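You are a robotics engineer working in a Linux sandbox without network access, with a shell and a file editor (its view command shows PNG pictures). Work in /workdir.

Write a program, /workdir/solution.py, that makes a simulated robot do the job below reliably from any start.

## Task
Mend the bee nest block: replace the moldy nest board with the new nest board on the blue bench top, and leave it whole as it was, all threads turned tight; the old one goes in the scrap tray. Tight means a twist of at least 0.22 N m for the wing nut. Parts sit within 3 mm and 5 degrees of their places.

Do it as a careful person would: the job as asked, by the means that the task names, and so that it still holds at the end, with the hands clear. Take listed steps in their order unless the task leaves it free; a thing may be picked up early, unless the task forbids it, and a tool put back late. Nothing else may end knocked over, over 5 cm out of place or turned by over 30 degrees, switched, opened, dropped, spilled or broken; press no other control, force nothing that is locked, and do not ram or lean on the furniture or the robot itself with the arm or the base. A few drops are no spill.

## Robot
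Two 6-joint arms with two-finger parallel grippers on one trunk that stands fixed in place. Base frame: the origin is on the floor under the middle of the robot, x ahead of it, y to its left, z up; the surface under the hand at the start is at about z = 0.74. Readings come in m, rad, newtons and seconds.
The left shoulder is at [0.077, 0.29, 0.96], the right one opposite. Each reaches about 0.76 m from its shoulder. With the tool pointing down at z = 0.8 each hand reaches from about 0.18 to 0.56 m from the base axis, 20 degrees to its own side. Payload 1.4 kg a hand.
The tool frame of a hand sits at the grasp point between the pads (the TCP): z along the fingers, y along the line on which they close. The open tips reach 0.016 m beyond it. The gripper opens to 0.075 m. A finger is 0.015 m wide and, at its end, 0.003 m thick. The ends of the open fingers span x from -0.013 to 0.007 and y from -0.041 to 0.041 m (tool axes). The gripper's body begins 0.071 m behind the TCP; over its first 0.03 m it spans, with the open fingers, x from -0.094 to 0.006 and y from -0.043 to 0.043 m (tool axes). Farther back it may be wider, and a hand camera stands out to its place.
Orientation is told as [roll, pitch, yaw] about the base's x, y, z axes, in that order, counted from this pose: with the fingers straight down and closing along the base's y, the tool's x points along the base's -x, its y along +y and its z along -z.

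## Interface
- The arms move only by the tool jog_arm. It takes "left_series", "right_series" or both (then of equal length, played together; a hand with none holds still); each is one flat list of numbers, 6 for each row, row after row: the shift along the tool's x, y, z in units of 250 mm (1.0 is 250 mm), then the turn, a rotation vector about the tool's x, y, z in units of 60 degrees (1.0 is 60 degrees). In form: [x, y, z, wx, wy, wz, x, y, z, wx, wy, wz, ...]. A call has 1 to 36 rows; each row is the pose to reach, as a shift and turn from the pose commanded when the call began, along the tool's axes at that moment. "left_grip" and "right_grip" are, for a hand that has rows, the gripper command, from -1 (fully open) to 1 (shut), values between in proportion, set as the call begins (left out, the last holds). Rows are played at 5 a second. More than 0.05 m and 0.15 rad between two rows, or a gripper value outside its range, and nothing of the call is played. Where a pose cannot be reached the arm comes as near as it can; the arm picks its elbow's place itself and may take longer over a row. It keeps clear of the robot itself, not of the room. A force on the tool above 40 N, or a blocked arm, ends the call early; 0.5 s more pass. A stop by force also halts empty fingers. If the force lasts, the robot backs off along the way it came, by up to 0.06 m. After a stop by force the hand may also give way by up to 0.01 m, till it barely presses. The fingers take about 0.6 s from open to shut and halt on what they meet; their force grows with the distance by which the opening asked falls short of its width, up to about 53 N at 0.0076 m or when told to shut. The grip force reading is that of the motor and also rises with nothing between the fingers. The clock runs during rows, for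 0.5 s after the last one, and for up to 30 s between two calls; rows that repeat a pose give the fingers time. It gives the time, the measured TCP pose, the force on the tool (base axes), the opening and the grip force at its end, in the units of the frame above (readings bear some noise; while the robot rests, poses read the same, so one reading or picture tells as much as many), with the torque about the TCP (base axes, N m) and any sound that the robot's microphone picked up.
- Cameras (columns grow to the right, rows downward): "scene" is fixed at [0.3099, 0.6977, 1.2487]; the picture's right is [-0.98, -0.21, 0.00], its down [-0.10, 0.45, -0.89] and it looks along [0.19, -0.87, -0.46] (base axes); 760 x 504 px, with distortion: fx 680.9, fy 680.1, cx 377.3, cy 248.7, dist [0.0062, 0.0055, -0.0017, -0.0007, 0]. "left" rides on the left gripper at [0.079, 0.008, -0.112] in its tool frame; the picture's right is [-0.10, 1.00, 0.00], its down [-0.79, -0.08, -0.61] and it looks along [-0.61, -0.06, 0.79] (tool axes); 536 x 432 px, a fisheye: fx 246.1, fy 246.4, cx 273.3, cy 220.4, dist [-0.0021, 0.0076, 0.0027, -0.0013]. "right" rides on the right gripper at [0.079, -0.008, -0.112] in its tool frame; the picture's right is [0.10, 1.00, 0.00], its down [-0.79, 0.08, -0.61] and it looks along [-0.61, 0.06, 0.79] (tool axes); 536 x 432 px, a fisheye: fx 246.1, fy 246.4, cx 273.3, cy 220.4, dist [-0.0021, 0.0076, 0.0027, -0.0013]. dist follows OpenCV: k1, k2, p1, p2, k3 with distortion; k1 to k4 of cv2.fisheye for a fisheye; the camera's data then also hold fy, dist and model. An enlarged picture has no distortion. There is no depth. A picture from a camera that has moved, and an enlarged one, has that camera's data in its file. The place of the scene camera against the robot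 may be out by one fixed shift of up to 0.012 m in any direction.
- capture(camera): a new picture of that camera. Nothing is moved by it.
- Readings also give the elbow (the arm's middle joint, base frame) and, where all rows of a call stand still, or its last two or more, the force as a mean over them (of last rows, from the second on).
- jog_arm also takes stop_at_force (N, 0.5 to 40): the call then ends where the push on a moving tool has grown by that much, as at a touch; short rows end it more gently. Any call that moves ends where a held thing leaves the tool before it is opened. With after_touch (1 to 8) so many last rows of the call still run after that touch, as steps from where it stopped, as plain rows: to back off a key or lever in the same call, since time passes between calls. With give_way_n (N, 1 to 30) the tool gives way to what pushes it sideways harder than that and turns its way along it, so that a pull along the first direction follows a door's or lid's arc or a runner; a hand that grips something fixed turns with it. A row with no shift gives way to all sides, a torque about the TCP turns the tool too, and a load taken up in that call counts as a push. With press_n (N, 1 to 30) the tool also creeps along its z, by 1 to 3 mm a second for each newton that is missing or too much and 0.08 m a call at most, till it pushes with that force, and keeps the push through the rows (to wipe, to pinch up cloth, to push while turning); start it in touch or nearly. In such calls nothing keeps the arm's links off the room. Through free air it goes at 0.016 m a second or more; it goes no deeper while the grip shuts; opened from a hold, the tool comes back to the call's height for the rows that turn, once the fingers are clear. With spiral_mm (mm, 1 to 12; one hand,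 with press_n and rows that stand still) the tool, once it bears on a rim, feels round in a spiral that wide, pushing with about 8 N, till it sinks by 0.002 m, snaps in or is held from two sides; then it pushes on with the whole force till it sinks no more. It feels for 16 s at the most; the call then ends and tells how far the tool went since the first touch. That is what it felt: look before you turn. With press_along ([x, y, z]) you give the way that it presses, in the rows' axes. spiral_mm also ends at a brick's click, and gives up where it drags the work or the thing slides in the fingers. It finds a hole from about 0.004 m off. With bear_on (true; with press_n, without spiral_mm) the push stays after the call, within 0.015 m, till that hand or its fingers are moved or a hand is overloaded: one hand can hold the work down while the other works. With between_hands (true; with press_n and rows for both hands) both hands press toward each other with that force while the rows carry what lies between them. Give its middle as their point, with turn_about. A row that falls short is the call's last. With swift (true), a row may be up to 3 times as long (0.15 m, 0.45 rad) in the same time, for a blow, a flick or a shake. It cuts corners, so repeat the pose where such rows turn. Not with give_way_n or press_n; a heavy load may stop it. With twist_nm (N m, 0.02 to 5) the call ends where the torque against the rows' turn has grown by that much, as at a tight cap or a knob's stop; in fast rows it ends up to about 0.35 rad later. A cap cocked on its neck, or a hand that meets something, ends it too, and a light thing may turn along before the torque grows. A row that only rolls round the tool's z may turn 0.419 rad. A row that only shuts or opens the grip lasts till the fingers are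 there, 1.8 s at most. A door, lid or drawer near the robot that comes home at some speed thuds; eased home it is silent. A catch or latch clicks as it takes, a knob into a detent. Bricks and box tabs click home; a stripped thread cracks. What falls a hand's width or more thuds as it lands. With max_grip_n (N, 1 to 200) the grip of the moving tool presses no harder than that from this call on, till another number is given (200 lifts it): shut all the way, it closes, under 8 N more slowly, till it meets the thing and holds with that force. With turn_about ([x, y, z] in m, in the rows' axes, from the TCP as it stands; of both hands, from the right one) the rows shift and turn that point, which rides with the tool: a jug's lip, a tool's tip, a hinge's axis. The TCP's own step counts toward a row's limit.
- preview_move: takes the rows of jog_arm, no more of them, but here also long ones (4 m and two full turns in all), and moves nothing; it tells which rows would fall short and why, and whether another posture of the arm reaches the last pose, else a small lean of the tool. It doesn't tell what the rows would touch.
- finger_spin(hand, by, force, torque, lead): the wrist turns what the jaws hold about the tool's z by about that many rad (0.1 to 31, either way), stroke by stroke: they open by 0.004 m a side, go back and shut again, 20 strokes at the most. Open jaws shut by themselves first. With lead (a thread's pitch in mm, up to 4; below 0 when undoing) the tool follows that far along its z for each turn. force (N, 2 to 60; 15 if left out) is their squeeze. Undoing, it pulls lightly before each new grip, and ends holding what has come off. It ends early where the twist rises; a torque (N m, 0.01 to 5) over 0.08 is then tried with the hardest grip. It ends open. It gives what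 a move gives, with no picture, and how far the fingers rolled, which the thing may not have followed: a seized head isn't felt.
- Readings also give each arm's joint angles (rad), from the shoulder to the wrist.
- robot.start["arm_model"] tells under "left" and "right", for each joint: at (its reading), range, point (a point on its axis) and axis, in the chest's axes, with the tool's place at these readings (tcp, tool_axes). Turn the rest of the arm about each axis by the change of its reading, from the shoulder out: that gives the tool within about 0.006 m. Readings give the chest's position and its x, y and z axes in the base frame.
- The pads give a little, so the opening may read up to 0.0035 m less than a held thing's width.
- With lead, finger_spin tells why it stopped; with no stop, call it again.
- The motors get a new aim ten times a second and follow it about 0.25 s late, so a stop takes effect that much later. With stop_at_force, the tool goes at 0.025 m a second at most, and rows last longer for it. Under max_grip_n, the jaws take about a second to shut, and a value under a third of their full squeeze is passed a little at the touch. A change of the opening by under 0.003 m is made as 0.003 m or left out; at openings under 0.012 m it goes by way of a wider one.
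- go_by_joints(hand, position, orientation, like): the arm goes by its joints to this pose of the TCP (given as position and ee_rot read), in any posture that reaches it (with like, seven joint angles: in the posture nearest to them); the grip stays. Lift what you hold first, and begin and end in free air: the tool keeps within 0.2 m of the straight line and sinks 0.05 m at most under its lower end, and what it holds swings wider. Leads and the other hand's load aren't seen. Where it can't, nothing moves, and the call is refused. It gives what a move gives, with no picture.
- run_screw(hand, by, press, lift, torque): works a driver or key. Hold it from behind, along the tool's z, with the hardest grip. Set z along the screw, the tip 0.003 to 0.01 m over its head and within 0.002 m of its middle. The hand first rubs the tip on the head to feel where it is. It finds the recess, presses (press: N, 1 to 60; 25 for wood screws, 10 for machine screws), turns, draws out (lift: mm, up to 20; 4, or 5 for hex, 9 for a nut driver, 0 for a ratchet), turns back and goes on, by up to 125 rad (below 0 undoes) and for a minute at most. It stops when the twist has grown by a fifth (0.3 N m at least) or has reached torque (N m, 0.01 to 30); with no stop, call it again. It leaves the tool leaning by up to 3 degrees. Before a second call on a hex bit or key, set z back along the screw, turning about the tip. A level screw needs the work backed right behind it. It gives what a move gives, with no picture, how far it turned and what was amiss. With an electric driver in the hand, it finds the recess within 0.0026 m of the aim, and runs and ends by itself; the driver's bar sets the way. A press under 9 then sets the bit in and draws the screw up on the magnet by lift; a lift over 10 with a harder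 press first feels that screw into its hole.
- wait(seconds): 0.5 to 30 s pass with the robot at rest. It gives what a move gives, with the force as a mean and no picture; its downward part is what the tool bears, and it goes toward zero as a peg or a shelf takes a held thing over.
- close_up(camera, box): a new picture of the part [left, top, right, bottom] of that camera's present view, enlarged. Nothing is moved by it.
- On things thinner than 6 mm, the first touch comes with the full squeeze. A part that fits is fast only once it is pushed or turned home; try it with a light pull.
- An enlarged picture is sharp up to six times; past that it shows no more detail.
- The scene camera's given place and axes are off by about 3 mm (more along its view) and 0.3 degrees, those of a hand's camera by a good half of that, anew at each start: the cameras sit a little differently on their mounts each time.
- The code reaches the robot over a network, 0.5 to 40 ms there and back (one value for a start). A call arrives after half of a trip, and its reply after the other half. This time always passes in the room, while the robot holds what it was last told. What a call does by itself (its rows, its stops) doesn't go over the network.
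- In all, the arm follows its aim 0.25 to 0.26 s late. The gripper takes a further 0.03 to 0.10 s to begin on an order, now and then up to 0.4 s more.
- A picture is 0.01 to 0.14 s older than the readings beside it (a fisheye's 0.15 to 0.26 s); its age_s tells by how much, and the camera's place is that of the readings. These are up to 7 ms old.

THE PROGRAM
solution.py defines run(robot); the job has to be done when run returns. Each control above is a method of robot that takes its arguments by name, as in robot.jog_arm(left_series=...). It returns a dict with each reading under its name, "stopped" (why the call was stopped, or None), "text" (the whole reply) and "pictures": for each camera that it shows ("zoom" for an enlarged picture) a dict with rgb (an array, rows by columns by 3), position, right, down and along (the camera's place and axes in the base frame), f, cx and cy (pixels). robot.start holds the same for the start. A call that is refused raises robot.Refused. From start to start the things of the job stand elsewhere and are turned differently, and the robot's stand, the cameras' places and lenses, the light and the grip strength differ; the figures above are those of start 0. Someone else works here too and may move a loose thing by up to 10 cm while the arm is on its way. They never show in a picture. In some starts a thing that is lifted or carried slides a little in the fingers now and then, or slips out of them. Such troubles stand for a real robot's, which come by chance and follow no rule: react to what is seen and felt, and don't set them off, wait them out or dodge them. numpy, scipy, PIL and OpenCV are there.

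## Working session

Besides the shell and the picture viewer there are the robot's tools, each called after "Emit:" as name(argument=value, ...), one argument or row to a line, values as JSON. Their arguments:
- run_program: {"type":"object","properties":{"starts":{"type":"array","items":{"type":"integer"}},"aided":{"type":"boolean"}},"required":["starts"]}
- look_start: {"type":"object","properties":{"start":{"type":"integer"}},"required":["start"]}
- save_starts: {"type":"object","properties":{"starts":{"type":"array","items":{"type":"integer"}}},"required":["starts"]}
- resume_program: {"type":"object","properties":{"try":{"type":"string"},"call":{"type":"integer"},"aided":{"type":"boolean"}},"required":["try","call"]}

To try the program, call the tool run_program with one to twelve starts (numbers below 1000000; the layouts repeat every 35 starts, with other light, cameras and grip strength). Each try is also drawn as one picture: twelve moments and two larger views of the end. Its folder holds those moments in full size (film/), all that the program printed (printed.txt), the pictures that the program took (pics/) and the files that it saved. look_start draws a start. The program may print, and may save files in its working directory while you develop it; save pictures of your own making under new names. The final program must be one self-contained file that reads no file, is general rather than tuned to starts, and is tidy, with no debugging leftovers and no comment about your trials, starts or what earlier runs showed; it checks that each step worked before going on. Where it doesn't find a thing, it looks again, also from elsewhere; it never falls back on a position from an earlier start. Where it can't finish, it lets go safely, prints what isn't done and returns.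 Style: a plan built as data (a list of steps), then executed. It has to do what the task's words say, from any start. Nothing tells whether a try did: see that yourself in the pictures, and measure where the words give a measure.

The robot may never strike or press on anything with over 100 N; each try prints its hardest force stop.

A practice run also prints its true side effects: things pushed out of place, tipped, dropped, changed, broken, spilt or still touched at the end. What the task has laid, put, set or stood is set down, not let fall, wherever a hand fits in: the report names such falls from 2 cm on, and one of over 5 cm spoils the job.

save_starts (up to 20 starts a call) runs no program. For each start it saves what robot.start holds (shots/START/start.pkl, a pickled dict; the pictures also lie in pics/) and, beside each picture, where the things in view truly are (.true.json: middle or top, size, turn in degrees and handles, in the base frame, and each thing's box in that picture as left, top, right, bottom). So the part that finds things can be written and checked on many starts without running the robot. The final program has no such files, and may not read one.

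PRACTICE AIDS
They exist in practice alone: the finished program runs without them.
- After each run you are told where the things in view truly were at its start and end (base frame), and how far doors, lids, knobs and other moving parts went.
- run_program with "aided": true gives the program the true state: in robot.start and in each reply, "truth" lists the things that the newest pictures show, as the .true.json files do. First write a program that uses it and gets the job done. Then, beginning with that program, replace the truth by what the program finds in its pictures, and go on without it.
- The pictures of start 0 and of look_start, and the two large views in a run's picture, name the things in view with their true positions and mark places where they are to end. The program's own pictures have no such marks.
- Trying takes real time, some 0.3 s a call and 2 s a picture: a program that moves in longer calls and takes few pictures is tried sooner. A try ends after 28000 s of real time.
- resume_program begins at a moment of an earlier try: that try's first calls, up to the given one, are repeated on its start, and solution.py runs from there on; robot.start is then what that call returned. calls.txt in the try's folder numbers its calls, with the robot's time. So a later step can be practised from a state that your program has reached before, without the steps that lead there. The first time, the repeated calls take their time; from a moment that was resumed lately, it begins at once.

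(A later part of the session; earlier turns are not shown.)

```bash
cd /workdir; ls; ls dev dev/src runs; wc -l dev/src/*.py; cat dev/src/a_geom.py
```

```text
dev
pics
runs
shots
solution.py
start0
dev:
an1.py
an2.py
an3.py
an4.py
an5.py
an6.py
e1.py
e2.py
e3.py
e4.py
e5.py
e6.py
err.pkl
kin.py
lib.py
m0.png
m12.png
m24.png
mk.py
mm.py
mont.py
src
t1.py
t2.py
t3.py
t4.py
t5.py
t6.py
tab.py
v.png
vis0.py
x1.py
x2.py
xlib.py

dev/src:
a_geom.py
b_vision.py
c_chain.py
d_arm.py

runs:
002_start1
004_start12
005_start21
006_start21
007_start21
008_start21
009_start21
010_start1
010_start34
010_start8
010_start9
011_start1
011_start8
012_start1
012_start13
012_start8
  223 dev/src/a_geom.py
  139 dev/src/b_vision.py
   68 dev/src/c_chain.py
  224 dev/src/d_arm.py
  654 total
"""Mend the bee nest block: swap its moldy board for the new one and bolt it up again."""
import itertools

import cv2
import numpy as np
from scipy import linalg, ndimage
from scipy.spatial import ConvexHull
from scipy.spatial.transform import Rotation

MM = 0.001
DEG = np.pi / 180

BENCH_Z = 0.74
FOOT = np.array([190, 100, 22]) * MM
BOARD = np.array([150, 58, 15]) * MM
ROOF = np.array([160, 58, 16]) * MM
TRAY = np.array([215, 125, 22]) * MM
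TRAY_FLOOR = 4 * MM
BOARD_COUNT = 5
RIBS = np.array([[-29, -25.5], [-17.75, -14.25], [-6.5, 6.5], [14.25, 17.75], [25.5, 29]]) * MM
GROOVE_FLOOR = 7 * MM
ROD_X = 58 * MM
ROD_TOP = 129 * MM
HOLE_RADIUS = 3.3 * MM
SEAT = FOOT[2] + BOARD_COUNT * BOARD[2] + ROOF[2]
HUB_RADIUS = 6.5 * MM
HUB_HEIGHT = 9 * MM
WING = np.array([[5, 1], [10.8, 3], [16.8, 11], [16.8, 17], [13.7, 19], [8.8, 17.1], [5.2, 9]]) * MM
WING_THICKNESS = 3.1 * MM
PITCH = 1 * MM
FULL_OPENING = 75 * MM


class Trouble(Exception):
    """A step did not work."""


# ---------------------------------------------------------------- poses (4 x 4 matrices)

inv = np.linalg.inv


def pose(position=(0, 0, 0), turn=(0, 0, 0)):
    """The pose with this position and this rotation vector or rotation matrix."""
    T = np.eye(4)
    T[:3, :3] = turn if np.ndim(turn) == 2 else Rotation.from_rotvec(turn).as_matrix()
    T[:3, 3] = position
    return T


def nudge(six):
    return pose(six[:3], six[3:])


def as_six(T):
    """Position and rotation vector of a pose, or of each of several."""
    return np.concatenate([T[..., :3, 3], Rotation.from_matrix(T[..., :3, :3]).as_rotvec()], -1)


def level(x, y, z, yaw):
    return pose((x, y, z), (0, 0, yaw))


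def raised(T, dz):
    return pose((0, 0, dz)) @ T


def yaw_of(T):
    return np.arctan2(T[1, 0], T[0, 0])


def tilt_of(T):
    return np.arccos(np.clip(T[2, 2], -1, 1))


def wrap(angle, period=2 * np.pi):
    return (angle + period / 2) % period - period / 2


def carry(T, points):
    return np.asarray(points) @ T[:3, :3].T + T[:3, 3]


def unit(v):
    return v / np.linalg.norm(v, axis=-1, keepdims=True)


def corners(low, high):
    return np.array(list(itertools.product(*zip(low, high))))


def box(size):
    """The corners of a box that stands on the origin."""
    return corners(size * [-0.5, -0.5, 0], size * [0.5, 0.5, 1])


# ---------------------------------------------------------------- shapes

class Shape:
    """Points on a thing's edges, and the convex solids that it is made of.

    A row of `marks` holds a point, the edge's direction there and, where it is
    known, the direction toward the brighter side. A solid is a list of planes.
    """

    def __init__(self, marks=(), solids=()):
        self.marks = np.reshape(marks, (-1, 3, 3))
        self.solids = list(solids)

    def __add__(self, other):
        return Shape(np.concatenate([self.marks, other.marks]), self.solids + other.solids)

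    def at(self, T):
        marks = self.marks @ T[:3, :3].T
        marks[:, 0] += T[:3, 3]
        return Shape(marks, [planes @ inv(T) for planes in self.solids])

    def blank(self, margin=0.0):
        """The same solids, grown by the margin, as something that only hides."""
        return Shape(solids=[planes - [0, 0, 0, margin] for planes in self.solids])

    def hides(self, points, eye):
        hidden = np.zeros(len(points), bool)
        for planes in self.solids:
            outside = points @ planes[:, :3].T + planes[:, 3] + 0.15 * MM
            rate = (eye - points) @ planes[:, :3].T + 1e-12
            enter = np.where(rate < 0, -outside / rate, 0).max(1)
            leave = np.where(rate > 0, -outside / rate, 1).min(1)
            hidden |= np.maximum(enter, 0) < np.minimum(leave, 1)
        return hidden


def solid(points):
    return Shape(solids=[np.unique(ConvexHull(points).equations.round(9), axis=0)])


def line(a, b, step, bright=(0, 0, 0)):
    a, b = np.array(a, float), np.array(b, float)
    n = max(1, round(np.linalg.norm(b - a) / step))
    return Shape([[a + (b - a) * (k + 0.5) / n, unit(b - a), bright] for k in range(n)])


def circle(centre, radius, count, bright=0):
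    rays = [np.array([np.cos(a), np.sin(a), 0]) for a in np.arange(count) * 2 * np.pi / count]
    return Shape([[centre + radius * r, (-r[1], r[0], 0), bright * r] for r in rays])


def total(shapes):
    return sum(shapes, Shape())


def cuboid(size, step=4 * MM):
    points = box(size)
    edges = [line(a, b, step) for a, b in itertools.combinations(points, 2) if (a != b).sum() == 1]
    return total(edges) + solid(points)


def holes(height):
    return total(circle((x, 0, height), HOLE_RADIUS, 12, 1) for x in (-ROD_X, ROD_X))


def board_shape():
    x, y, z = BOARD * [0.5, 0.5, 1]
    shape = holes(z) + solid(corners((-x, -y, 0), (x, y, GROOVE_FLOOR + MM)))
    for a, b in RIBS:
        shape += solid(corners((-x, a, 0), (x, b, z)))
        for side, inward in ((a, 1), (b, -1)):
            outer = abs(side) > y - MM
            shape += line((-x, side, z), (x, side, z), (4 if outer else 9) * MM, (0, 0 if outer else inward, 0))
        shape += total(line((end, a, z), (end, b, z), 1.8 * MM) for end in (-x, x))
    for s in (-1, 1):
        shape += line((-x, s * y, 0), (x, s * y, 0), 6 * MM) + line((s * x, -y, 0), (s * x, y, 0), 4 * MM)
    return shape


def nut_shape():
    rim = circle((0, 0, HUB_HEIGHT), HUB_RADIUS, 32)
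    shape = rim + circle((0, 0, HUB_HEIGHT), HOLE_RADIUS, 20) + circle((0, 0, 0), HUB_RADIUS, 10)
    shape += solid(np.vstack([rim.marks[::2, 0], rim.marks[::2, 0] * [1, 1, 0]]))
    for end in (-1, 1):
        faces = [[(end * x, side * WING_THICKNESS / 2, z) for x, z in WING] for side in (-1, 1)]
        shape += solid(faces[0] + faces[1])
        shape += total(line(a, b, 1.3 * MM) for face in faces for a, b in zip(face[1:], face[2:]))
        shape += total(line(a, b, 1.3 * MM) for a, b in list(zip(*faces))[2:])
    return shape


def tray_shape():
    x, y, z = TRAY * [0.5, 0.5, 1]
    r = 12 * MM
    sides = [line((r - x, s * y, z), (x - r, s * y, z), 5 * MM) + line((s * x, r - y, z), (s * x, y - r, z), 5 * MM)
             for s in (-1, 1)]
    return total(sides)


SHAPES = {"foot": cuboid(FOOT), "board": board_shape(), "roof": cuboid(ROOF) + holes(ROOF[2]),
          "nut": nut_shape(), "tray": tray_shape()}
RODS = total(solid(corners((x - 3 * MM, -3 * MM, 0), (x + 3 * MM, 3 * MM, ROD_TOP))) for x in (-ROD_X, ROD_X))


def fingertip_outline(side):
    """The outline that the hand's camera sees of a fully open finger."""
    def spot(x, out, z):
        return np.array([x * MM, side * (FULL_OPENING / 2 + out * MM), z * MM])

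    knee, heel = spot(7.8, 6.1, -13), spot(-5.9, 0, 14.8)
    return (line(spot(7.8, 1.25, 14.8), knee, 2 * MM, (0, side, 0))
            + line(knee, spot(7.8, 17.2, -40), 2 * MM, (0, side, 0))
            + line(spot(5, 0, 14.8), heel, 1.5 * MM, (0, 0, 1))
            + line(heel, spot(-28.1, 0, -15), 2 * MM, (-1, 0, 0)))


def finger(side, opening):
    """The corners of a finger in the tool frame."""
    points = [(7, 0, 16), (-4, 0, 16), (7, 3, 16), (-4, 3, 16), (9, 0, -71), (-80, 0, -71),
              (9, 26, -60), (-80, 26, -60), (9, 26, -71), (-80, 0, -60)]
    return (np.array(points) * MM + [0, opening / 2, 0]) * [1, side, 1]


def hand_shape(opening):
    body = corners(np.array([-94, -50, -200]) * MM, np.array([8, 50, -58]) * MM)
    return solid(finger(-1, opening)) + solid(finger(1, opening)) + solid(body)
```

```bash
cd /workdir; cat dev/src/b_vision.py dev/src/c_chain.py
```

```text
# ---------------------------------------------------------------- pictures

class Picture:
    def __init__(self, data):
        self.rgb = cv2.GaussianBlur(np.asarray(data["rgb"], np.float32), (0, 0), 0.7)
        self.focal = np.array([data["f"], data.get("fy", data["f"])])
        self.centre = np.array([data["cx"], data["cy"]]) - 0.5
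        self.fisheye = data["dist"] if data.get("model") == "fisheye" else None
        axes = np.array([data["right"], data["down"], data["along"]]).T
        self.told_pose = pose(data["position"], Rotation.from_matrix(axes).as_matrix())

    def project(self, points):
        """The pixels of points that are given in the camera's frame."""
        if self.fisheye is None:
            flat = points[..., :2] / np.maximum(points[..., 2:], MM)
        else:
            radius = np.linalg.norm(points[..., :2], axis=-1, keepdims=True) + 1e-12
            angle = np.arctan2(radius, points[..., 2:])
            bent = angle * np.polyval([*self.fisheye[::-1], 1], np.minimum(angle, 1.3) ** 2)
            flat = points[..., :2] * bent / radius
        return flat * self.focal + self.centre

    def covers(self, pixels, margin=4):
        size = np.array(self.rgb.shape[1::-1])
        inside = ((pixels > margin) & (pixels < size - 1 - margin)).all(-1)
        if self.fisheye is not None:
            inside &= np.linalg.norm((pixels - self.centre) / self.focal, axis=-1) < 1.04
        return inside

    def colours(self, pixels):
        return cv2.remap(self.rgb, pixels.astype(np.float32), None, cv2.INTER_LINEAR,
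                         borderMode=cv2.BORDER_REPLICATE)


class Edges:
    """What a picture shows across the visible edges of a shape, with the shape at a given pose."""

    STEP = 0.5

    def __init__(self, picture, shape, T):
        marks = shape.marks[~shape.hides(shape.marks[:, 0], inv(T)[:3, 3])]
        marks = marks[picture.covers(picture.project(carry(T, marks[:, 0])))]
        if len(marks) < 12:
            raise Trouble("the thing is out of view")
        points = marks[:, 0]
        self.picture = picture
        self.pixels = picture.project(carry(T, points))
        slope = np.stack([picture.project(carry(T, points + 1e-5 * axis)) - self.pixels for axis in np.eye(3)], 2) / 1e-5
        self.along = unit(np.einsum("nij,nj->ni", slope, marks[:, 1]) + 1e-9)
        self.across = self.along[:, ::-1] * [1, -1]
        pull = np.einsum("ni,nij->nj", self.across, slope)
        self.sign = np.sign((pull * marks[:, 2]).sum(1))
        self.jacobian = np.hstack([pull, np.cross(points, pull)])

    def steps(self, reach):
        """The step in colour at offsets up to `reach` px across each edge, and its contrast from 0 to 1."""
        offsets = np.arange(-reach - 1, reach + 1.1, self.STEP)
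        spots = self.pixels[:, None] + offsets[:, None] * self.across[:, None]
        profile = np.mean([self.picture.colours(spots + s * self.along[:, None]) for s in (-1, 0, 1)], 0)
        change = profile[:, 2:] - profile[:, :-2]
        step = np.linalg.norm(change, axis=2)
        step[change.sum(2) * self.sign[:, None] < 0] = 0
        relative = (step / (profile[:, 1:-1].mean(2) + 40)) ** 2
        return offsets[1:-1], step, relative / (relative + 0.07 ** 2)

    def nearest(self, window):
        """The offset and the contrast of the likeliest edge near each mark."""
        offsets, step, contrast = self.steps(np.ceil(2 * window))
        peak = (step[:, 1:-1] >= step[:, :-2]) & (step[:, 1:-1] > step[:, 2:])
        merit = peak * np.sqrt(step[:, 1:-1]) * contrast[:, 1:-1] * np.exp(-0.5 * (offsets[1:-1] / window) ** 2)
        n, k = np.arange(len(merit)), merit.argmax(1) + 1
        a, b, c = step[n, k - 1], step[n, k], step[n, k + 1]
        shift = np.clip(0.5 * (a - c) / np.minimum(a - 2 * b + c, -1e-6), -1, 1)
        return offsets[k] + shift * self.STEP, contrast[n, k] * peak[n, k - 1]


def search_pose(picture, shape, T, spread):
    """Anneal a swarm of poses around T; the best ones, no two alike."""
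    edges = Edges(picture, shape, T)
    reach = np.linalg.norm(edges.jacobian * spread, axis=1).mean()
    offsets, step, contrast = edges.steps(np.ceil(3.5 * reach + 3))
    contrast = (contrast * (step >= ndimage.maximum_filter1d(step, 3, axis=1))).astype(np.float32)
    first = np.arange(len(contrast)) * len(offsets)
    random = np.random.default_rng(0)
    swarm, scale = np.zeros((1, 6)), 1.0
    while True:
        width = max(0.22 * reach * scale, 0.9)
        kernel = np.exp(-0.5 * (np.arange(-round(6 * width), round(6 * width) + 1) * Edges.STEP / width) ** 2)
        field = ndimage.grey_dilation(contrast, structure=kernel[None] - 1).clip(0)
        born = swarm[random.integers(len(swarm), size=5000)] + random.normal(size=(5000, 6)) * spread * scale
        swarm = np.vstack([swarm, born])
        shifts = (swarm @ edges.jacobian.T).astype(np.float32)
        cells = np.rint((shifts - offsets[0]) / Edges.STEP).clip(0, len(offsets) - 1).astype(int)
        score = field.ravel()[cells + first].mean(1) - 0.002 * ((swarm / spread) ** 2).sum(1)
        best = np.argsort(-score)[:120]
        swarm, shifts = swarm[best], shifts[best]
        if reach * scale < 2:
            break
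        scale *= 0.5
    chosen = []
    for k in range(len(swarm)):
        if len(chosen) < 3 and all(np.std(shifts[k] - shifts[j]) > 2.5 for j in chosen):
            chosen.append(k)
    return [T @ nudge(swarm[k]) for k in chosen]


class Fit:
    """A shape's pose in the camera's frame, drawn onto the edges of a picture."""

    def __init__(self, picture, shape, T, guess, spread):
        prior = np.diag(1 / (2 * spread) ** 2)
        for window in (4, 3, 2, 1.5, 1.2):
            edges = Edges(picture, shape, T)
            offset, contrast = edges.nearest(window)
            back, move = as_six(inv(T) @ guess), np.zeros(6)
            for _ in range(4):
                miss = offset - edges.jacobian @ move
                weighted = edges.jacobian.T * (contrast / (1 + (miss / (0.4 * window)) ** 2))
                information = weighted @ edges.jacobian + prior
                move = np.linalg.solve(information, weighted @ offset + prior @ back)
            T = T @ nudge(move)
        self.pose, self.edges = T, edges
        self.covariance = inv(information)
        self.hits = contrast * np.exp(-0.5 * (miss / 0.7) ** 2)
        self.quality = self.hits.mean()


def fit_shape(picture, shape, guesses, spread):
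    """The best fit near any of the guessed poses; `spread` is their error (x, y, z, and turn about each)."""
    spread = np.array(spread, float)
    fits = []
    for guess in guesses:
        try:
            fits += [Fit(picture, shape, T, guess, spread) for T in search_pose(picture, shape, guess, spread)]
        except Trouble:
            pass
    return max(fits, key=lambda fit: fit.quality, default=None)


# ---------------------------------------------------------------- kinematics

TOOL_DOWN = np.diag([-1.0, 1.0, -1.0])


class Chain:
    """The six joints of an arm. All methods take one posture or pose, or several."""

    def __init__(self, start, side):
        model = start["arm_model"][side]
        moving = [k for k, (low, high) in enumerate(model["range"]) if high > low]
        chest = pose(start["chest position"])
        self.at = np.array(model["at"])[moving]
        self.range = np.array(model["range"])[moving].T
        self.points = carry(chest, np.array(model["point"])[moving])
        self.axes = unit(np.array(model["axis"])[moving])
        self.tool = chest @ pose(model["tcp"], Rotation.from_matrix(np.transpose(model["tool_axes"])).as_matrix())
        self.twists = np.zeros((6, 4, 4))
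        self.twists[:, :3, :3] = np.cross(np.eye(3), self.axes[:, None])
        self.twists[:, :3, 3] = np.cross(self.points, self.axes)

    def _walk(self, q):
        T, axes, points = np.broadcast_to(np.eye(4), q.shape[:-1] + (4, 4)), [], []
        for k, twist in enumerate(self.twists):
            axes.append(T[..., :3, :3] @ self.axes[k])
            points.append(T[..., :3, :3] @ self.points[k] + T[..., :3, 3])
            angle = (q[..., k] - self.at[k])[..., None, None]
            T = T @ (np.eye(4) + np.sin(angle) * twist + (1 - np.cos(angle)) * (twist @ twist))
        T, axes, points = T @ self.tool, np.stack(axes, -2), np.stack(points, -2)
        return T, np.concatenate([np.cross(axes, T[..., None, :3, 3] - points), axes], -1).swapaxes(-1, -2)

    def forward(self, q):
        return self._walk(np.asarray(q))[0]

    def jacobian(self, q):
        return self._walk(np.asarray(q))[1]

    def bearing(self, T):
        """The direction from the shoulder's upright axis to a pose."""
        return np.arctan2(T[..., 1, 3] - self.points[0, 1], T[..., 0, 3] - self.points[0, 0])

    def inverse(self, goal):
        """The elbow-up posture at a pose; NaN where the arm is too short."""
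        goal = np.asarray(goal)
        swing = wrap(self.bearing(goal) - self.bearing(self.tool))
        heading = np.arctan2(-goal[..., 0, 1], goal[..., 1, 1]) - np.arctan2(-self.tool[0, 1], self.tool[1, 1])
        q = np.broadcast_to(self.at, goal.shape[:-2] + (6,)).copy()
        q[..., 0] += swing * np.sign(self.axes[0, 2])
        q[..., 5] += (heading - swing) * np.sign(self.axes[5, 2])
        for _ in range(16):
            T, J = self._walk(q)
            turn = Rotation.from_matrix(goal[..., :3, :3] @ T[..., :3, :3].swapaxes(-1, -2)).as_rotvec()
            miss = np.concatenate([goal[..., :3, 3] - T[..., :3, 3], turn], -1)
            if np.abs(miss).max() < 1e-6:
                break
            Jt = J.swapaxes(-1, -2)
            step = np.linalg.solve(Jt @ J + 1e-5 * np.eye(6), Jt @ miss[..., None])[..., 0]
            q += step / np.maximum(1, np.abs(step).max(-1, keepdims=True) / 0.4)
        q[..., 5] = wrap(q[..., 5])
        q[np.abs(miss).max(-1) > 1e-4] = np.nan
        return q

    def slack(self, q):
        """How far, in rad, a posture is from the ends of the joints and from a straight elbow."""
        ends = np.minimum(q - self.range[0], self.range[1] - q).min(-1)
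        return np.nan_to_num(np.minimum(ends, 0.5 * (q[..., 2] - 0.35)), nan=-1)
```

```bash
cd /workdir; cat dev/src/d_arm.py; cat dev/x2.py
```

```text
# ---------------------------------------------------------------- what is known, and how well

class Belief:
    """A Kalman filter over the errors of both arms and the places of the things."""

    def __init__(self):
        self.mean = np.zeros(0)
        self.covariance = np.zeros((0, 0))

    def add(self, mean, sigma):
        self.mean = np.append(self.mean, mean)
        self.covariance = linalg.block_diag(self.covariance, np.diag(np.square(sigma)))
        return np.arange(len(self.mean) - len(mean), len(self.mean))

    def twin(self, index):
        """A copy of these entries that later news about the arms still corrects."""
        order = np.append(np.arange(len(self.mean)), index)
        self.mean, self.covariance = self.mean[order], self.covariance[np.ix_(order, order)]
        return np.arange(len(order) - len(index), len(order))

    def loosen(self, index, sigma):
        self.covariance[index, index] += np.square(sigma)

    def reset(self, index, mean, sigma):
        self.mean[index] = mean
        self.covariance[index] = self.covariance[:, index] = 0
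        self.loosen(index, sigma)

    def update(self, index, residual, noise, jitter, gate):
        """Draw residual(entries) toward zero, unless that would be too great a surprise."""
        mean = self.mean
        for _ in range(3):
            x = mean[index]
            miss = residual(x)
            slope = np.transpose([residual(x + 1e-6 * axis) - miss for axis in np.eye(len(x))]) / 1e-6
            spread = slope @ (self.covariance[np.ix_(index, index)] + np.diag(jitter ** 2)) @ slope.T + noise
            news = slope @ (x - self.mean[index]) - miss
            gain = self.covariance[:, index] @ slope.T @ inv(spread)
            mean = self.mean + gain @ news
        self.surprise = news @ inv(spread) @ news
        if self.surprise > gate:
            return False
        self.mean = mean
        self.covariance = self.covariance - gain @ spread @ gain.T
        return True


# ---------------------------------------------------------------- moving an arm

FRICTION = np.array([5, 14, 8.5, 6, 7, 6]) * 1e-3
SAG = np.array([0, 0, -4, 0, 0, 0]) * 1e-3
PLAY = np.array([2.7, 1.5, 1.3, 1.2, 1.7, 1.1]) * 1e-3
STIFFNESS = np.array([80, 80, 80, 10, 10, 10])
FAST, STEADY, SLOW, CREEP = 36 * MM, 20 * MM, 8 * MM, 3 * MM


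def eased(rows):
    """Shares of a path, one for each row, that start and end gently."""
    count = int(np.ceil(rows)) + 2
    k = np.arange(1, count + 1)
    pace = np.minimum(np.minimum(k, k[::-1]), 3)
    return np.cumsum(pace) / pace.sum()


class Arm:
    """An arm, moved by true poses: its joints' offsets, play and friction are learnt and allowed for."""

    def __init__(self, robot, side, belief):
        self.robot, self.side, self.belief = robot, side, belief
        self.chain = Chain(robot.start, side)
        self.offsets = belief.add(np.zeros(6), np.full(6, 0.03))
        self.play = belief.add(PLAY, 0.3 * PLAY)
        self.mount = belief.add(np.zeros(6), [2 * MM] * 3 + [0.003] * 3)
        self.friction, self.sag = FRICTION.copy(), SAG.copy()
        self.way, self.lag = np.zeros(6), np.zeros(6)
        self.motors = self.chain.at
        self.read(robot.start)
        self.command = self.motors
        self.whole_view = Picture(robot.start["pictures"][side])
        self.told_mount = inv(self.told_pose) @ self.whole_view.told_pose
        self.stopped = None

    def read(self, reply):
        turn = Rotation.from_euler("xyz", reply[self.side + "_ee_rot"]).as_matrix() @ TOOL_DOWN
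        self.told_pose = pose(reply[self.side + "_position"], turn)
        motors = self.chain.inverse(self.told_pose)
        self.pass_through(np.delete(reply[self.side + "_joint angles"], 2) if np.isnan(motors).any() else motors)
        self.opening = reply[self.side + "_width"]
        self.force = np.array(reply[self.side + "_force"])
        self.torque = np.array(reply[self.side + "_wrist_torque"])

    def pass_through(self, motors):
        """Each link trails its motor within the gear's play."""
        self.lag = np.clip(self.lag + (motors - self.motors) / PLAY, -1, 1)
        self.belief.loosen(self.offsets, 0.0012 * np.sqrt(np.abs(motors - self.motors)))
        self.motors = motors

    @property
    def errors(self):
        return np.concatenate([self.offsets, self.play, self.mount])

    def joints(self, errors=None):
        errors = self.belief.mean[self.errors] if errors is None else errors
        return self.motors + errors[:6] - errors[6:12] * self.lag

    def tool(self):
        return self.chain.forward(self.joints())

    def camera(self, errors=None):
        errors = self.belief.mean[self.errors] if errors is None else errors
        return self.chain.forward(self.joints(errors)) @ self.told_mount @ nudge(errors[12:18])

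    def slack(self, poses):
        return self.chain.slack(self.chain.inverse(poses) - self.belief.mean[self.offsets])

    def photo(self, points=None, margin=12):
        """The camera's whole view, or a close-up of these points."""
        if points is None:
            return Picture(self.robot.capture(camera=self.side)["pictures"][self.side])
        size = np.array(self.whole_view.rgb.shape[1::-1])
        pixels = self.whole_view.project(carry(inv(self.camera()), points)).clip(0, size)
        low, high = pixels.min(0) - margin, pixels.max(0) + margin
        span = np.clip((high - low).max(), 110, 330)
        corner = np.clip((low + high - span) / 2, 0, size - span)
        reply = self.robot.close_up(camera=self.side, box=[int(v) for v in (*corner, *(corner + span))])
        return Picture(reply["pictures"]["zoom"])

    def anchor(self):
        """Make the pose that is read the commanded one, which also lets go of any push."""
        turn = Rotation.from_matrix(self.told_pose[:3, :3] @ TOOL_DOWN).as_euler("xyz")
        self.command = self.motors
        self.read(self.robot.go_by_joints(hand=self.side, position=self.told_pose[:3, 3].tolist(),
                                          orientation=turn.tolist(), like=np.insert(self.motors, 2, 0).tolist()))

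    def send(self, commands, **options):
        """Play joint commands as rows of jog_arm; tells whether all of them were played."""
        for first in range(0, len(commands), 36):
            batch = np.clip(commands[first:first + 36], *(self.chain.range + [[0.003], [-0.003]]))
            rows = as_six(inv(self.chain.forward(self.command)) @ self.chain.forward(batch))
            for before, row in zip(rows[:, 3:], rows[1:, 3:]):
                if before @ row < -4:
                    row -= 2 * np.pi * unit(row)
            strides = np.linalg.norm(np.diff(rows, axis=0, prepend=0).reshape(-1, 2, 3), axis=2)
            series = (rows / np.repeat([0.25, 60 * DEG], 3)).ravel().tolist()
            swift = {"swift": True} if (strides > [0.049, 0.147]).any() else {}
            reply = self.robot.jog_arm(**{self.side + "_series": series}, **swift, **options)
            self.command, self.stopped = batch[-1], reply["stopped"]
            self.reply = reply
            if self.stopped or "out of reach" in reply["text"]:
                self.stopped = self.stopped or "out of reach"
                self.read(reply)
                self.anchor()
                return False
        return True

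    def ways(self, path):
        """The direction in which each joint runs at each posture of a path."""
        ways, farthest, since = np.tile(self.way, (len(path), 1)), self.joints(), np.zeros(6, int)
        for k, posture in enumerate(path):
            for j, gone in enumerate(posture - farthest):
                onward = gone * ways[k, j] > 0
                if not onward and abs(gone) > 6e-4:
                    ways[since[j]:, j] = np.sign(gone)
                if onward or abs(gone) > 6e-4:
                    farthest[j], since[j] = posture[j], k + 1
        return ways

    def follow(self, path, rest=0, push=None, free=True, **options):
        """Run through true postures; `push` is a force and torque (base axes) to press with meanwhile."""
        if np.isnan(path).any():
            raise Trouble(f"the {self.side} arm cannot reach there")
        path = np.vstack([path] + [path[-1]] * rest)
        ways, before = self.ways(path), self.motors
        motors = path - self.belief.mean[self.offsets] + ways * self.belief.mean[self.play]
        commands = motors + self.sag + ways * self.friction
        if push is not None:
            commands += np.einsum("nij,i->nj", self.chain.jacobian(path), push) / STIFFNESS
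        self.way = ways[-1]
        if not self.send(commands, **options):
            return False
        if free:
            for posture in motors[:-1 - rest]:
                self.pass_through(posture)
        self.read(self.reply)
        if free:
            ran = np.abs(self.motors - before) > 0.002
            short = np.clip(motors[-1] - self.motors, -0.008, 0.008) * ran
            self.sag += 0.55 * short
            self.friction = np.clip(self.friction + 0.25 * short * self.way, 0.4 * FRICTION, 2 * FRICTION)
        return True

    def line(self, goal, pace=SLOW, **options):
        """Move the tool straight to a pose."""
        start = self.tool()
        six = as_six(inv(start) @ goal)
        rows = max(np.linalg.norm(six[:3]), np.linalg.norm(six[3:]) / 6) / pace
        return self.follow(self.chain.inverse([start @ nudge(six * share) for share in eased(rows)]), **options)

    def swing(self, goal, pace=FAST, **options):
        """Move to a pose by the joints' shortest way."""
        start, end = self.joints(), self.chain.inverse(goal)
        if np.isnan(end).any():
            raise Trouble(f"the {self.side} arm cannot reach there")
        trail = self.chain.forward(np.linspace(start, end, 11))
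        strides = np.linalg.norm(as_six(inv(trail[:-1]) @ trail[1:]).reshape(-1, 2, 3), axis=2).max(0)
        return self.follow(start + np.outer(eased(10 * max(strides / [1, 6]) / pace), end - start), **options)

    def error(self, goal):
        """How far the tool is from a pose; a turn counts as it shows 0.1 m away."""
        return np.linalg.norm(as_six(inv(goal) @ self.tool()) * np.repeat([1, 0.1], 3))

    def settle(self, goal, tolerance=0.8 * MM, **options):
        for _ in range(3):
            if self.error(goal) < tolerance:
                break
            self.line(goal, **options)

    def grip(self, opening):
        """Ask for an opening, with no push left in the joints but what friction holds."""
        self.command, wanted = self.command, self.motors + self.sag
        self.send(np.array([wanted] * 2), **{self.side + "_grip": 1 - 2 * opening / FULL_OPENING})
        self.read(self.reply)

np.set_printoptions(precision=1,suppress=True,linewidth=200)
PINCH=np.array([0,0,0.012])
def hand_at(T,height,lean,tip=None):
    return T@pose((0,0,height),(0,-lean,0))@pose(turn=TOOL_DOWN)@pose(-PINCH)
def run(robot):
    import pickle
    B=Belief(); A=Arm(robot,'left',B); R=Arm(robot,'right',B)
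    R.anchor(); R.swing(hand_at(level(.2,-.42,1.0,-30*DEG),0,0)); A.anchor()
    A.swing(hand_at(level(.4,.06,.93,60*DEG),0,8*DEG),rest=2); L=[]; q0=A.motors.copy()
    def go(c,n=1,rest=1,tag=''):
        A.send(np.vstack([np.linspace(A.command,c,n+1)[1:]]+[c]*rest)); A.read(A.reply); L.append((tag,c.copy(),A.motors.copy(),A.force,A.torque))
    for s in list(np.arange(0,2.6,.15))+list(np.arange(2.6,-2.6,-.15))+list(np.arange(-2.6,2,.15)): go(q0+s*FRICTION,tag='stair')
    A.read(robot.wait(seconds=3)); L.append(('wait',A.command,A.motors.copy(),A.force,A.torque))
    rng=np.random.default_rng(0)
    for n in (1,4,10):
        for k in range(20):
            go(A.motors+rng.choice([-1,1],6)*(FRICTION+rng.choice([.002,.005,.015,.04])),n,rest=2,tag=f'n{n}')
    pickle.dump(L,open('log.pkl','wb'))
```

```bash
cd /workdir; cat dev/x1.py; cat dev/lib.py dev/mk.py dev/mm.py
```

```text
np.set_printoptions(precision=1,suppress=True,linewidth=200)
PINCH=np.array([0,0,0.012])
def hand_at(T,height,lean,tip=None):
    return T@pose((0,0,height),(0,-lean,0))@pose(turn=TOOL_DOWN)@pose(-PINCH)
def run(robot):
    import pickle
    B=Belief(); A=Arm(robot,'left',B); R=Arm(robot,'right',B)
    foot=[t for t in robot.start['truth'] if t['name']=='nest block foot'][0]
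    blk=B.add([*foot['centre'][:2],60*DEG],[.02,.02,.1]); bp=lambda x=None:(lambda x:level(x[0],x[1],BENCH_Z,x[2]))(B.mean[blk] if x is None else x)
    S=SHAPES['foot']+cuboid(BOARD*[1,1,5]).at(pose((0,0,FOOT[2])))+cuboid(ROOF).at(pose((0,0,SEAT-ROOF[2])))+RODS
    def truth(tag):
        T=A.reply.get('truth',[]); n=[t for t in T if t['name']=='wing nut']; f=[t for t in T if t['name']=='nest block foot']
        print('    TRUE',tag,[(t['centre'],t['yaw'],t['tilt']) for t in f+sorted(n,key=lambda t:-t['centre'][1])[:1]])
    def look(spread,pts=None):
        pic=A.photo(carry(bp(),box(np.array([.19,.1,.13])) if pts is None else pts))
        f=fit_shape(pic,S+hand_shape(A.opening).blank(MM).at(inv(bp())@A.tool()),[inv(A.camera())@bp()],spread)
        B.loosen(blk,[spread[0]/2,spread[1]/2,spread[5]/2]); old=B.mean[blk].copy()
        ok=B.update(np.r_[A.errors,blk],lambda x:as_six(inv(f.pose)@inv(A.camera(x))@bp(x[18:])),2*f.covariance+np.diag([.0003]*3+[.001]*3)**2,np.r_[np.full(6,.0013),np.zeros(15)],40)
        print('  look q %.2f n %d s %.0f'%(f.quality,len(f.hits),B.surprise),'moved',(B.mean[blk]-old)*1e3,'at',B.mean[blk]*[1e3,1e3,1/DEG])
        return pic,f
    R.anchor(); R.swing(hand_at(level(.2,-.42,1.0,-30*DEG),0,0))
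    t=robot.wait(seconds=.5)['t']; A.anchor(); print('anchor',robot.wait(seconds=.5)['t']-t-.5)
    A.swing(hand_at(level(.3,.15,1.0,0),0,10*DEG),rest=2)
    pic=A.photo(carry(A.tool(),corners([-.03,-.06,-.04],[.008,.06,.016])),4)
    f=fit_shape(pic,fingertip_outline(1)+fingertip_outline(-1),[inv(A.told_mount)],[.002,.002,.002,.003,.003,.003])
    B.update(A.mount,lambda x:as_six(inv(f.pose)@inv(A.told_mount@nudge(x))),f.covariance+np.diag([.0003]*3+[.003]*3)**2,np.zeros(6),40); print('mount',f.quality,B.mean[A.mount]*1e3)
    look([.01,.01,.008,.04,.04,.04])
    G=hand_at(bp(),SEAT+.06,8*DEG); A.swing(G,rest=2); look([.004,.004,.003,.02,.02,.02]); print('offs',B.mean[A.offsets]*1e3)
    rng=np.random.default_rng(0)
    for k in range(10):
        g=G@nudge(rng.normal(size=6)*np.repeat([.002,.006],3)*(4 if k%3==0 else 1)); A.line(g,rest=1); e1=as_six(inv(g)@A.tool())*1e3; A.settle(g,rest=1)
        print('move',e1,'%.1f'%(A.error(g)*1e3),'fr',A.friction*1e3,'sag',A.sag*1e3)
    # stiffness
    A.grip(0); G=hand_at(bp(),SEAT+.004,0); A.line(raised(G,.015),rest=1); A.line(raised(G,-.002),CREEP,free=False,rest=2)
    for F in (0,5,10,15,0):
        A.follow(A.chain.inverse([raised(G,-.002)]*2),rest=2,push=np.r_[0,0,-F,0,0,0],free=False)
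        print('press',F,as_six(inv(G)@A.tool())*1e3,'F',A.force,'e',(A.command-A.motors)*1e3,'tau',(A.chain.jacobian(A.motors).T@np.r_[A.force,A.torque])*1e3)
    A.line(raised(G,.05),rest=2); A.grip(.06); look([.003,.003,.002,.01,.01,.02])
    # nut
    rod=pose((ROD_X,0,SEAT)); lean=10*DEG
    def nutgrip(head,rise):
        p=(bp()@rod)[:3,3]; return hand_at(level(p[0],p[1],p[2]+rise,head),.0075,lean)
    mid=A.chain.bearing(bp()@rod); a0=mid-90*DEG
    def sweep(h0,h1,r0,r1,pace,**o):
        u=eased(abs(h1-h0)/pace); return A.follow(A.chain.inverse([nutgrip(h0+(h1-h0)*s,r0+(r1-r0)*s) for s in u]),**o)
    def seenut(head,rise):
        pic,f=look([.002,.002,.001,.005,.005,.02],carry(rod,corners([-.07,-.03,0],[.03,.03,.02])))
        N=f.pose@rod@level(0,0,rise,head-yaw_of(bp())); occ=(RODS.at(f.pose)+hand_shape(A.opening).at(inv(A.camera())@A.tool())).blank(.0005)
        g=fit_shape(pic,SHAPES['nut']+occ.at(inv(N)),[N],[.0003,.0003,.0015,.002,.002,.15]); e=as_six(inv(N)@g.pose)
        print('  nut q %.2f rise %.2f dyaw %.0f'%(g.quality,(rise+e[2])*1e3,e[5]/DEG)); return head+e[5],rise+e[2]
    w=a0-20*DEG+(yaw_of(bp())+np.pi/2-a0+20*DEG)%np.pi; rise=0
    A.swing(raised(nutgrip(w,0),.035),rest=2); seenut(w,0); A.line(nutgrip(w,0),rest=2)
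    for k in range(16):
        seenut(w,rise); A.settle(nutgrip(w,rise)); A.grip(.009 if k else 0); wd=A.opening
        r1=rise+PITCH*(a0+np.pi-w)/2/np.pi
        ok=sweep(w,a0+np.pi,rise,r1+(.005 if k>8 else 0),.2,rest=1,free=False,twist_nm=.2 if k else .6); rise=r1
        up=(A.tool()[2,3]-nutgrip(0,rise)[2,3]); print(k,'w %.4f'%wd,'up %.1f'%(up*1e3),'err',as_six(inv(nutgrip(a0+np.pi,rise))@A.tool())*1e3,'F',A.force,'T',A.torque[2],A.stopped); truth('')
        if k>8 and up>.0035: break
        A.grip(.06); w=a0; sweep(yaw_of(A.tool())%(2*np.pi)-np.pi if not ok else a0+np.pi,a0,rise,rise,.3,rest=2)
    w=a0+np.pi; A.grip(0); A.line(nutgrip(w,.022),CREEP,rest=2,free=False); truth('lifted'); print('lift',A.error(nutgrip(w,.022)))
    sweep(w,w+0.001,.022,.022,.2,rest=2)
    pic,f=look([.002,.002,.001,.005,.005,.02],carry(rod,corners([-.07,-.03,0],[.03,.03,.04])))
    H=inv(A.camera())@A.tool(); N=H@inv(hand_at(np.eye(4),.0075,lean))
    g=fit_shape(pic,SHAPES['nut']+hand_shape(A.opening).at(inv(N)@H),[N],[.002,.0005,.002,.03,.03,.15]); print('held q',g.quality,as_six(inv(N)@g.pose)*1e3,np.sqrt(np.diag(g.covariance))*1e3, 'vs rod',as_six(inv(f.pose@rod)@g.pose)*1e3)
    A.line(nutgrip(w,.002),CREEP,rest=2,free=False); print('down',(A.tool()[2,3]-nutgrip(0,0)[2,3])*1e3,A.force); truth('down'); rise=.006
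    for k in range(16):
        if k: w_,r_=seenut(w,rise); A.settle(nutgrip(w,rise)); A.grip(.009)
        r1=rise-PITCH/2
        ok=sweep(w,a0,rise-(.003 if k<2 else 0),r1-(.003 if k<2 else 0),.2 if rise>.0012 else .06,rest=1,free=False,twist_nm=.1); rise=r1
        print(k,'w %.4f'%A.opening,'z %.1f'%((A.tool()[2,3]-nutgrip(0,0)[2,3])*1e3),'T',A.torque[2],A.reply['left_wrist_torque'],A.stopped); truth('')
        if not ok: print(A.reply['text'][:300]); break
        A.grip(.06); sweep(a0,w,rise,rise,.3,rest=2)
    h=mid+wrap(yaw_of(A.tool())+np.pi-mid); A.grip(.06); A.line(nutgrip(h,0),rest=2); h,_=seenut(h,0)
    if h<a0+10*DEG: sweep(h,h+np.pi,0,0,.3,rest=2); h+=np.pi; seenut(h,0)
    A.settle(nutgrip(h,0)); A.grip(0); h0=h
    for k in range(22):
        A.follow(A.chain.inverse([nutgrip(h0-(k+s)*2*DEG,-.001) for s in(.5,1)]),rest=1,free=False,push=np.r_[0,0,-10,0,0,0])
        h=mid+wrap(yaw_of(A.tool())+np.pi-mid); print('tight',k,'%.1f'%((h0-h)/DEG),'T',A.torque[2],'F',A.force,'w',A.opening,'e',(A.command-A.motors)*1e3,A.stopped,[l for l in A.reply['text'].split('\n') if 'sound' in l or 'hear' in l]); truth('')
    A.grip(.06); A.line(raised(A.tool(),.04),rest=2); look([.004,.004,.002,.01,.01,.05])
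import glob,os,pickle,json,time
_d=os.path.dirname(os.path.abspath(__file__))
for _f in sorted(glob.glob(_d+'/src/*.py')): exec(compile(open(_f).read(),_f,'exec'),globals())
np.set_printoptions(precision=2,suppress=True,linewidth=200)
R0=np.diag([-1.,1,-1])
def toolpose(r,h): return pose(r[h+'_position'],Rotation.from_euler('xyz',r[h+'_ee_rot']).as_matrix()@R0)
def tpose(t,along=90): return level(t['centre'][0],t['centre'][1],t['foot_top_z'][0],(t['yaw']+along)*DEG)
def draw(pic,shape=None,T=None,fit=None,k=2,crop=True,size=None):
    im=cv2.resize(pic.rgb.clip(0,255).astype('u1')[...,::-1],None,fx=k,fy=k,interpolation=cv2.INTER_CUBIC).copy(); U=[]
    def dots(u,cols):
        for p,c in zip(u,cols): cv2.circle(im,tuple(int(v) for v in ((p+.5)*k-.5)*16),16,c,-1,cv2.LINE_AA,4)
        U.append(u)
    if T is not None:
        try: u=Edges(pic,shape,T).pixels; dots(u,[(255,255,0)]*len(u))
        except Trouble: pass
    for f in ([] if fit is None else fit if isinstance(fit,list) else [fit]):
        if f is not None: dots(f.edges.pixels,[(0,255,0) if h>.4 else (255,0,255) for h in f.hits])
    if crop and U:
        u=np.vstack(U)*k; c=(u.min(0)+u.max(0))/2; r=(u.max(0)-u.min(0)).max()/2+15
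        im=cv2.getRectSubPix(im,(int(2*r),int(2*r)),tuple(map(float,c.round())))
    return im
def sheet(ims,cols,H=450,labels=None):
    ims=[cv2.resize(i,(int(i.shape[1]*H/i.shape[0]),H),interpolation=cv2.INTER_AREA if i.shape[0]>H else cv2.INTER_CUBIC) for i in ims]
    for i,l in zip(ims,labels or []): cv2.putText(i,str(l),(3,16),0,0.5,(0,255,255),1,cv2.LINE_AA)
    rows=[np.hstack(ims[i:i+cols]) for i in range(0,len(ims),cols)]; W=max(r.shape[1] for r in rows)
    cv2.imwrite('/workdir/dev/v.png',np.vstack([np.pad(r,((0,0),(0,W-r.shape[1]),(0,0))) for r in rows]))
def loadpic(f):
    d=json.load(open(f[:-4]+'.json')); d['rgb']=cv2.imread(f)[...,::-1].copy()
    for k in('dist',): 
        if k in d: d[k]=np.array(d[k])
    return Picture(d)
#!/usr/bin/env python3
# mk.py [extra files...] -> solution.py
import glob,sys
s=''.join(open(f).read() for f in sorted(glob.glob('/workdir/dev/src/*.py')))
for f in sys.argv[1:]: s+='\n'+open(f).read()
compile(s,'solution.py','exec'); open('/workdir/solution.py','w').write(s); print(len(s.splitlines()),'lines')
#!/usr/bin/env python3
# montage: mm.py cols height files...
import sys,cv2,numpy as np,os
cols=int(sys.argv[1]); H=int(sys.argv[2]); I=[]
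for f in sys.argv[3:]:
    im=cv2.imread(f); im=cv2.resize(im,(int(im.shape[1]*H/im.shape[0]),H),interpolation=cv2.INTER_AREA)
    cv2.putText(im,os.path.basename(f)[:-4][:40],(3,16),0,0.55,(0,255,0),1,cv2.LINE_AA); I.append(im)
rows=[np.hstack(I[i:i+cols]) for i in range(0,len(I),cols)]
W=max(r.shape[1] for r in rows)
cv2.imwrite('/workdir/dev/v.png',np.vstack([np.pad(r,((0,0),(0,W-r.shape[1]),(0,0))) for r in rows]))
```

```bash
cd /workdir; cat > dev/an7.py <<'E'
import pickle,numpy as np
import matplotlib; matplotlib.use('Agg')
import matplotlib.pyplot as P
fig,ax=P.subplots(3,6,figsize=(20,10))
for s,c in zip((1,8,13),'rgb'):
    L=pickle.load(open(f'runs/012_start{s}/log.pkl','rb'))
    tag=np.array([l[0] for l in L]); C=np.array([l[1] for l in L]); M=np.array([l[2] for l in L])
    st=tag=='stair'
    for j in range(6):
        ax[0,j].plot((C[st,j]-C[0,j])*1e3,(M[st,j]-C[0,j])*1e3,c+'.-')
        ax[1,j].plot((C[st,j]-M[st,j])*1e3,c+'.-')
        for t,m in (('n1','o'),('n4','x'),('n10','+')):
            k=np.where(tag==t)[0]
            ax[2,j].plot((M[k,j]-M[k-1,j])*1e3,(C[k,j]-M[k,j])*1e3,c+m)
        for a in ax[:,j]: a.grid(True)
P.tight_layout(); P.savefig('dev/v.png',dpi=80)
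E
python3 dev/an7.py
```

```text
Traceback (most recent call last):
  File "/workdir/dev/an7.py", line 2, in <module>
    import matplotlib; matplotlib.use('Agg')
    ^^^^^^^^^^^^^^^^^
ModuleNotFoundError: No module named 'matplotlib'
```

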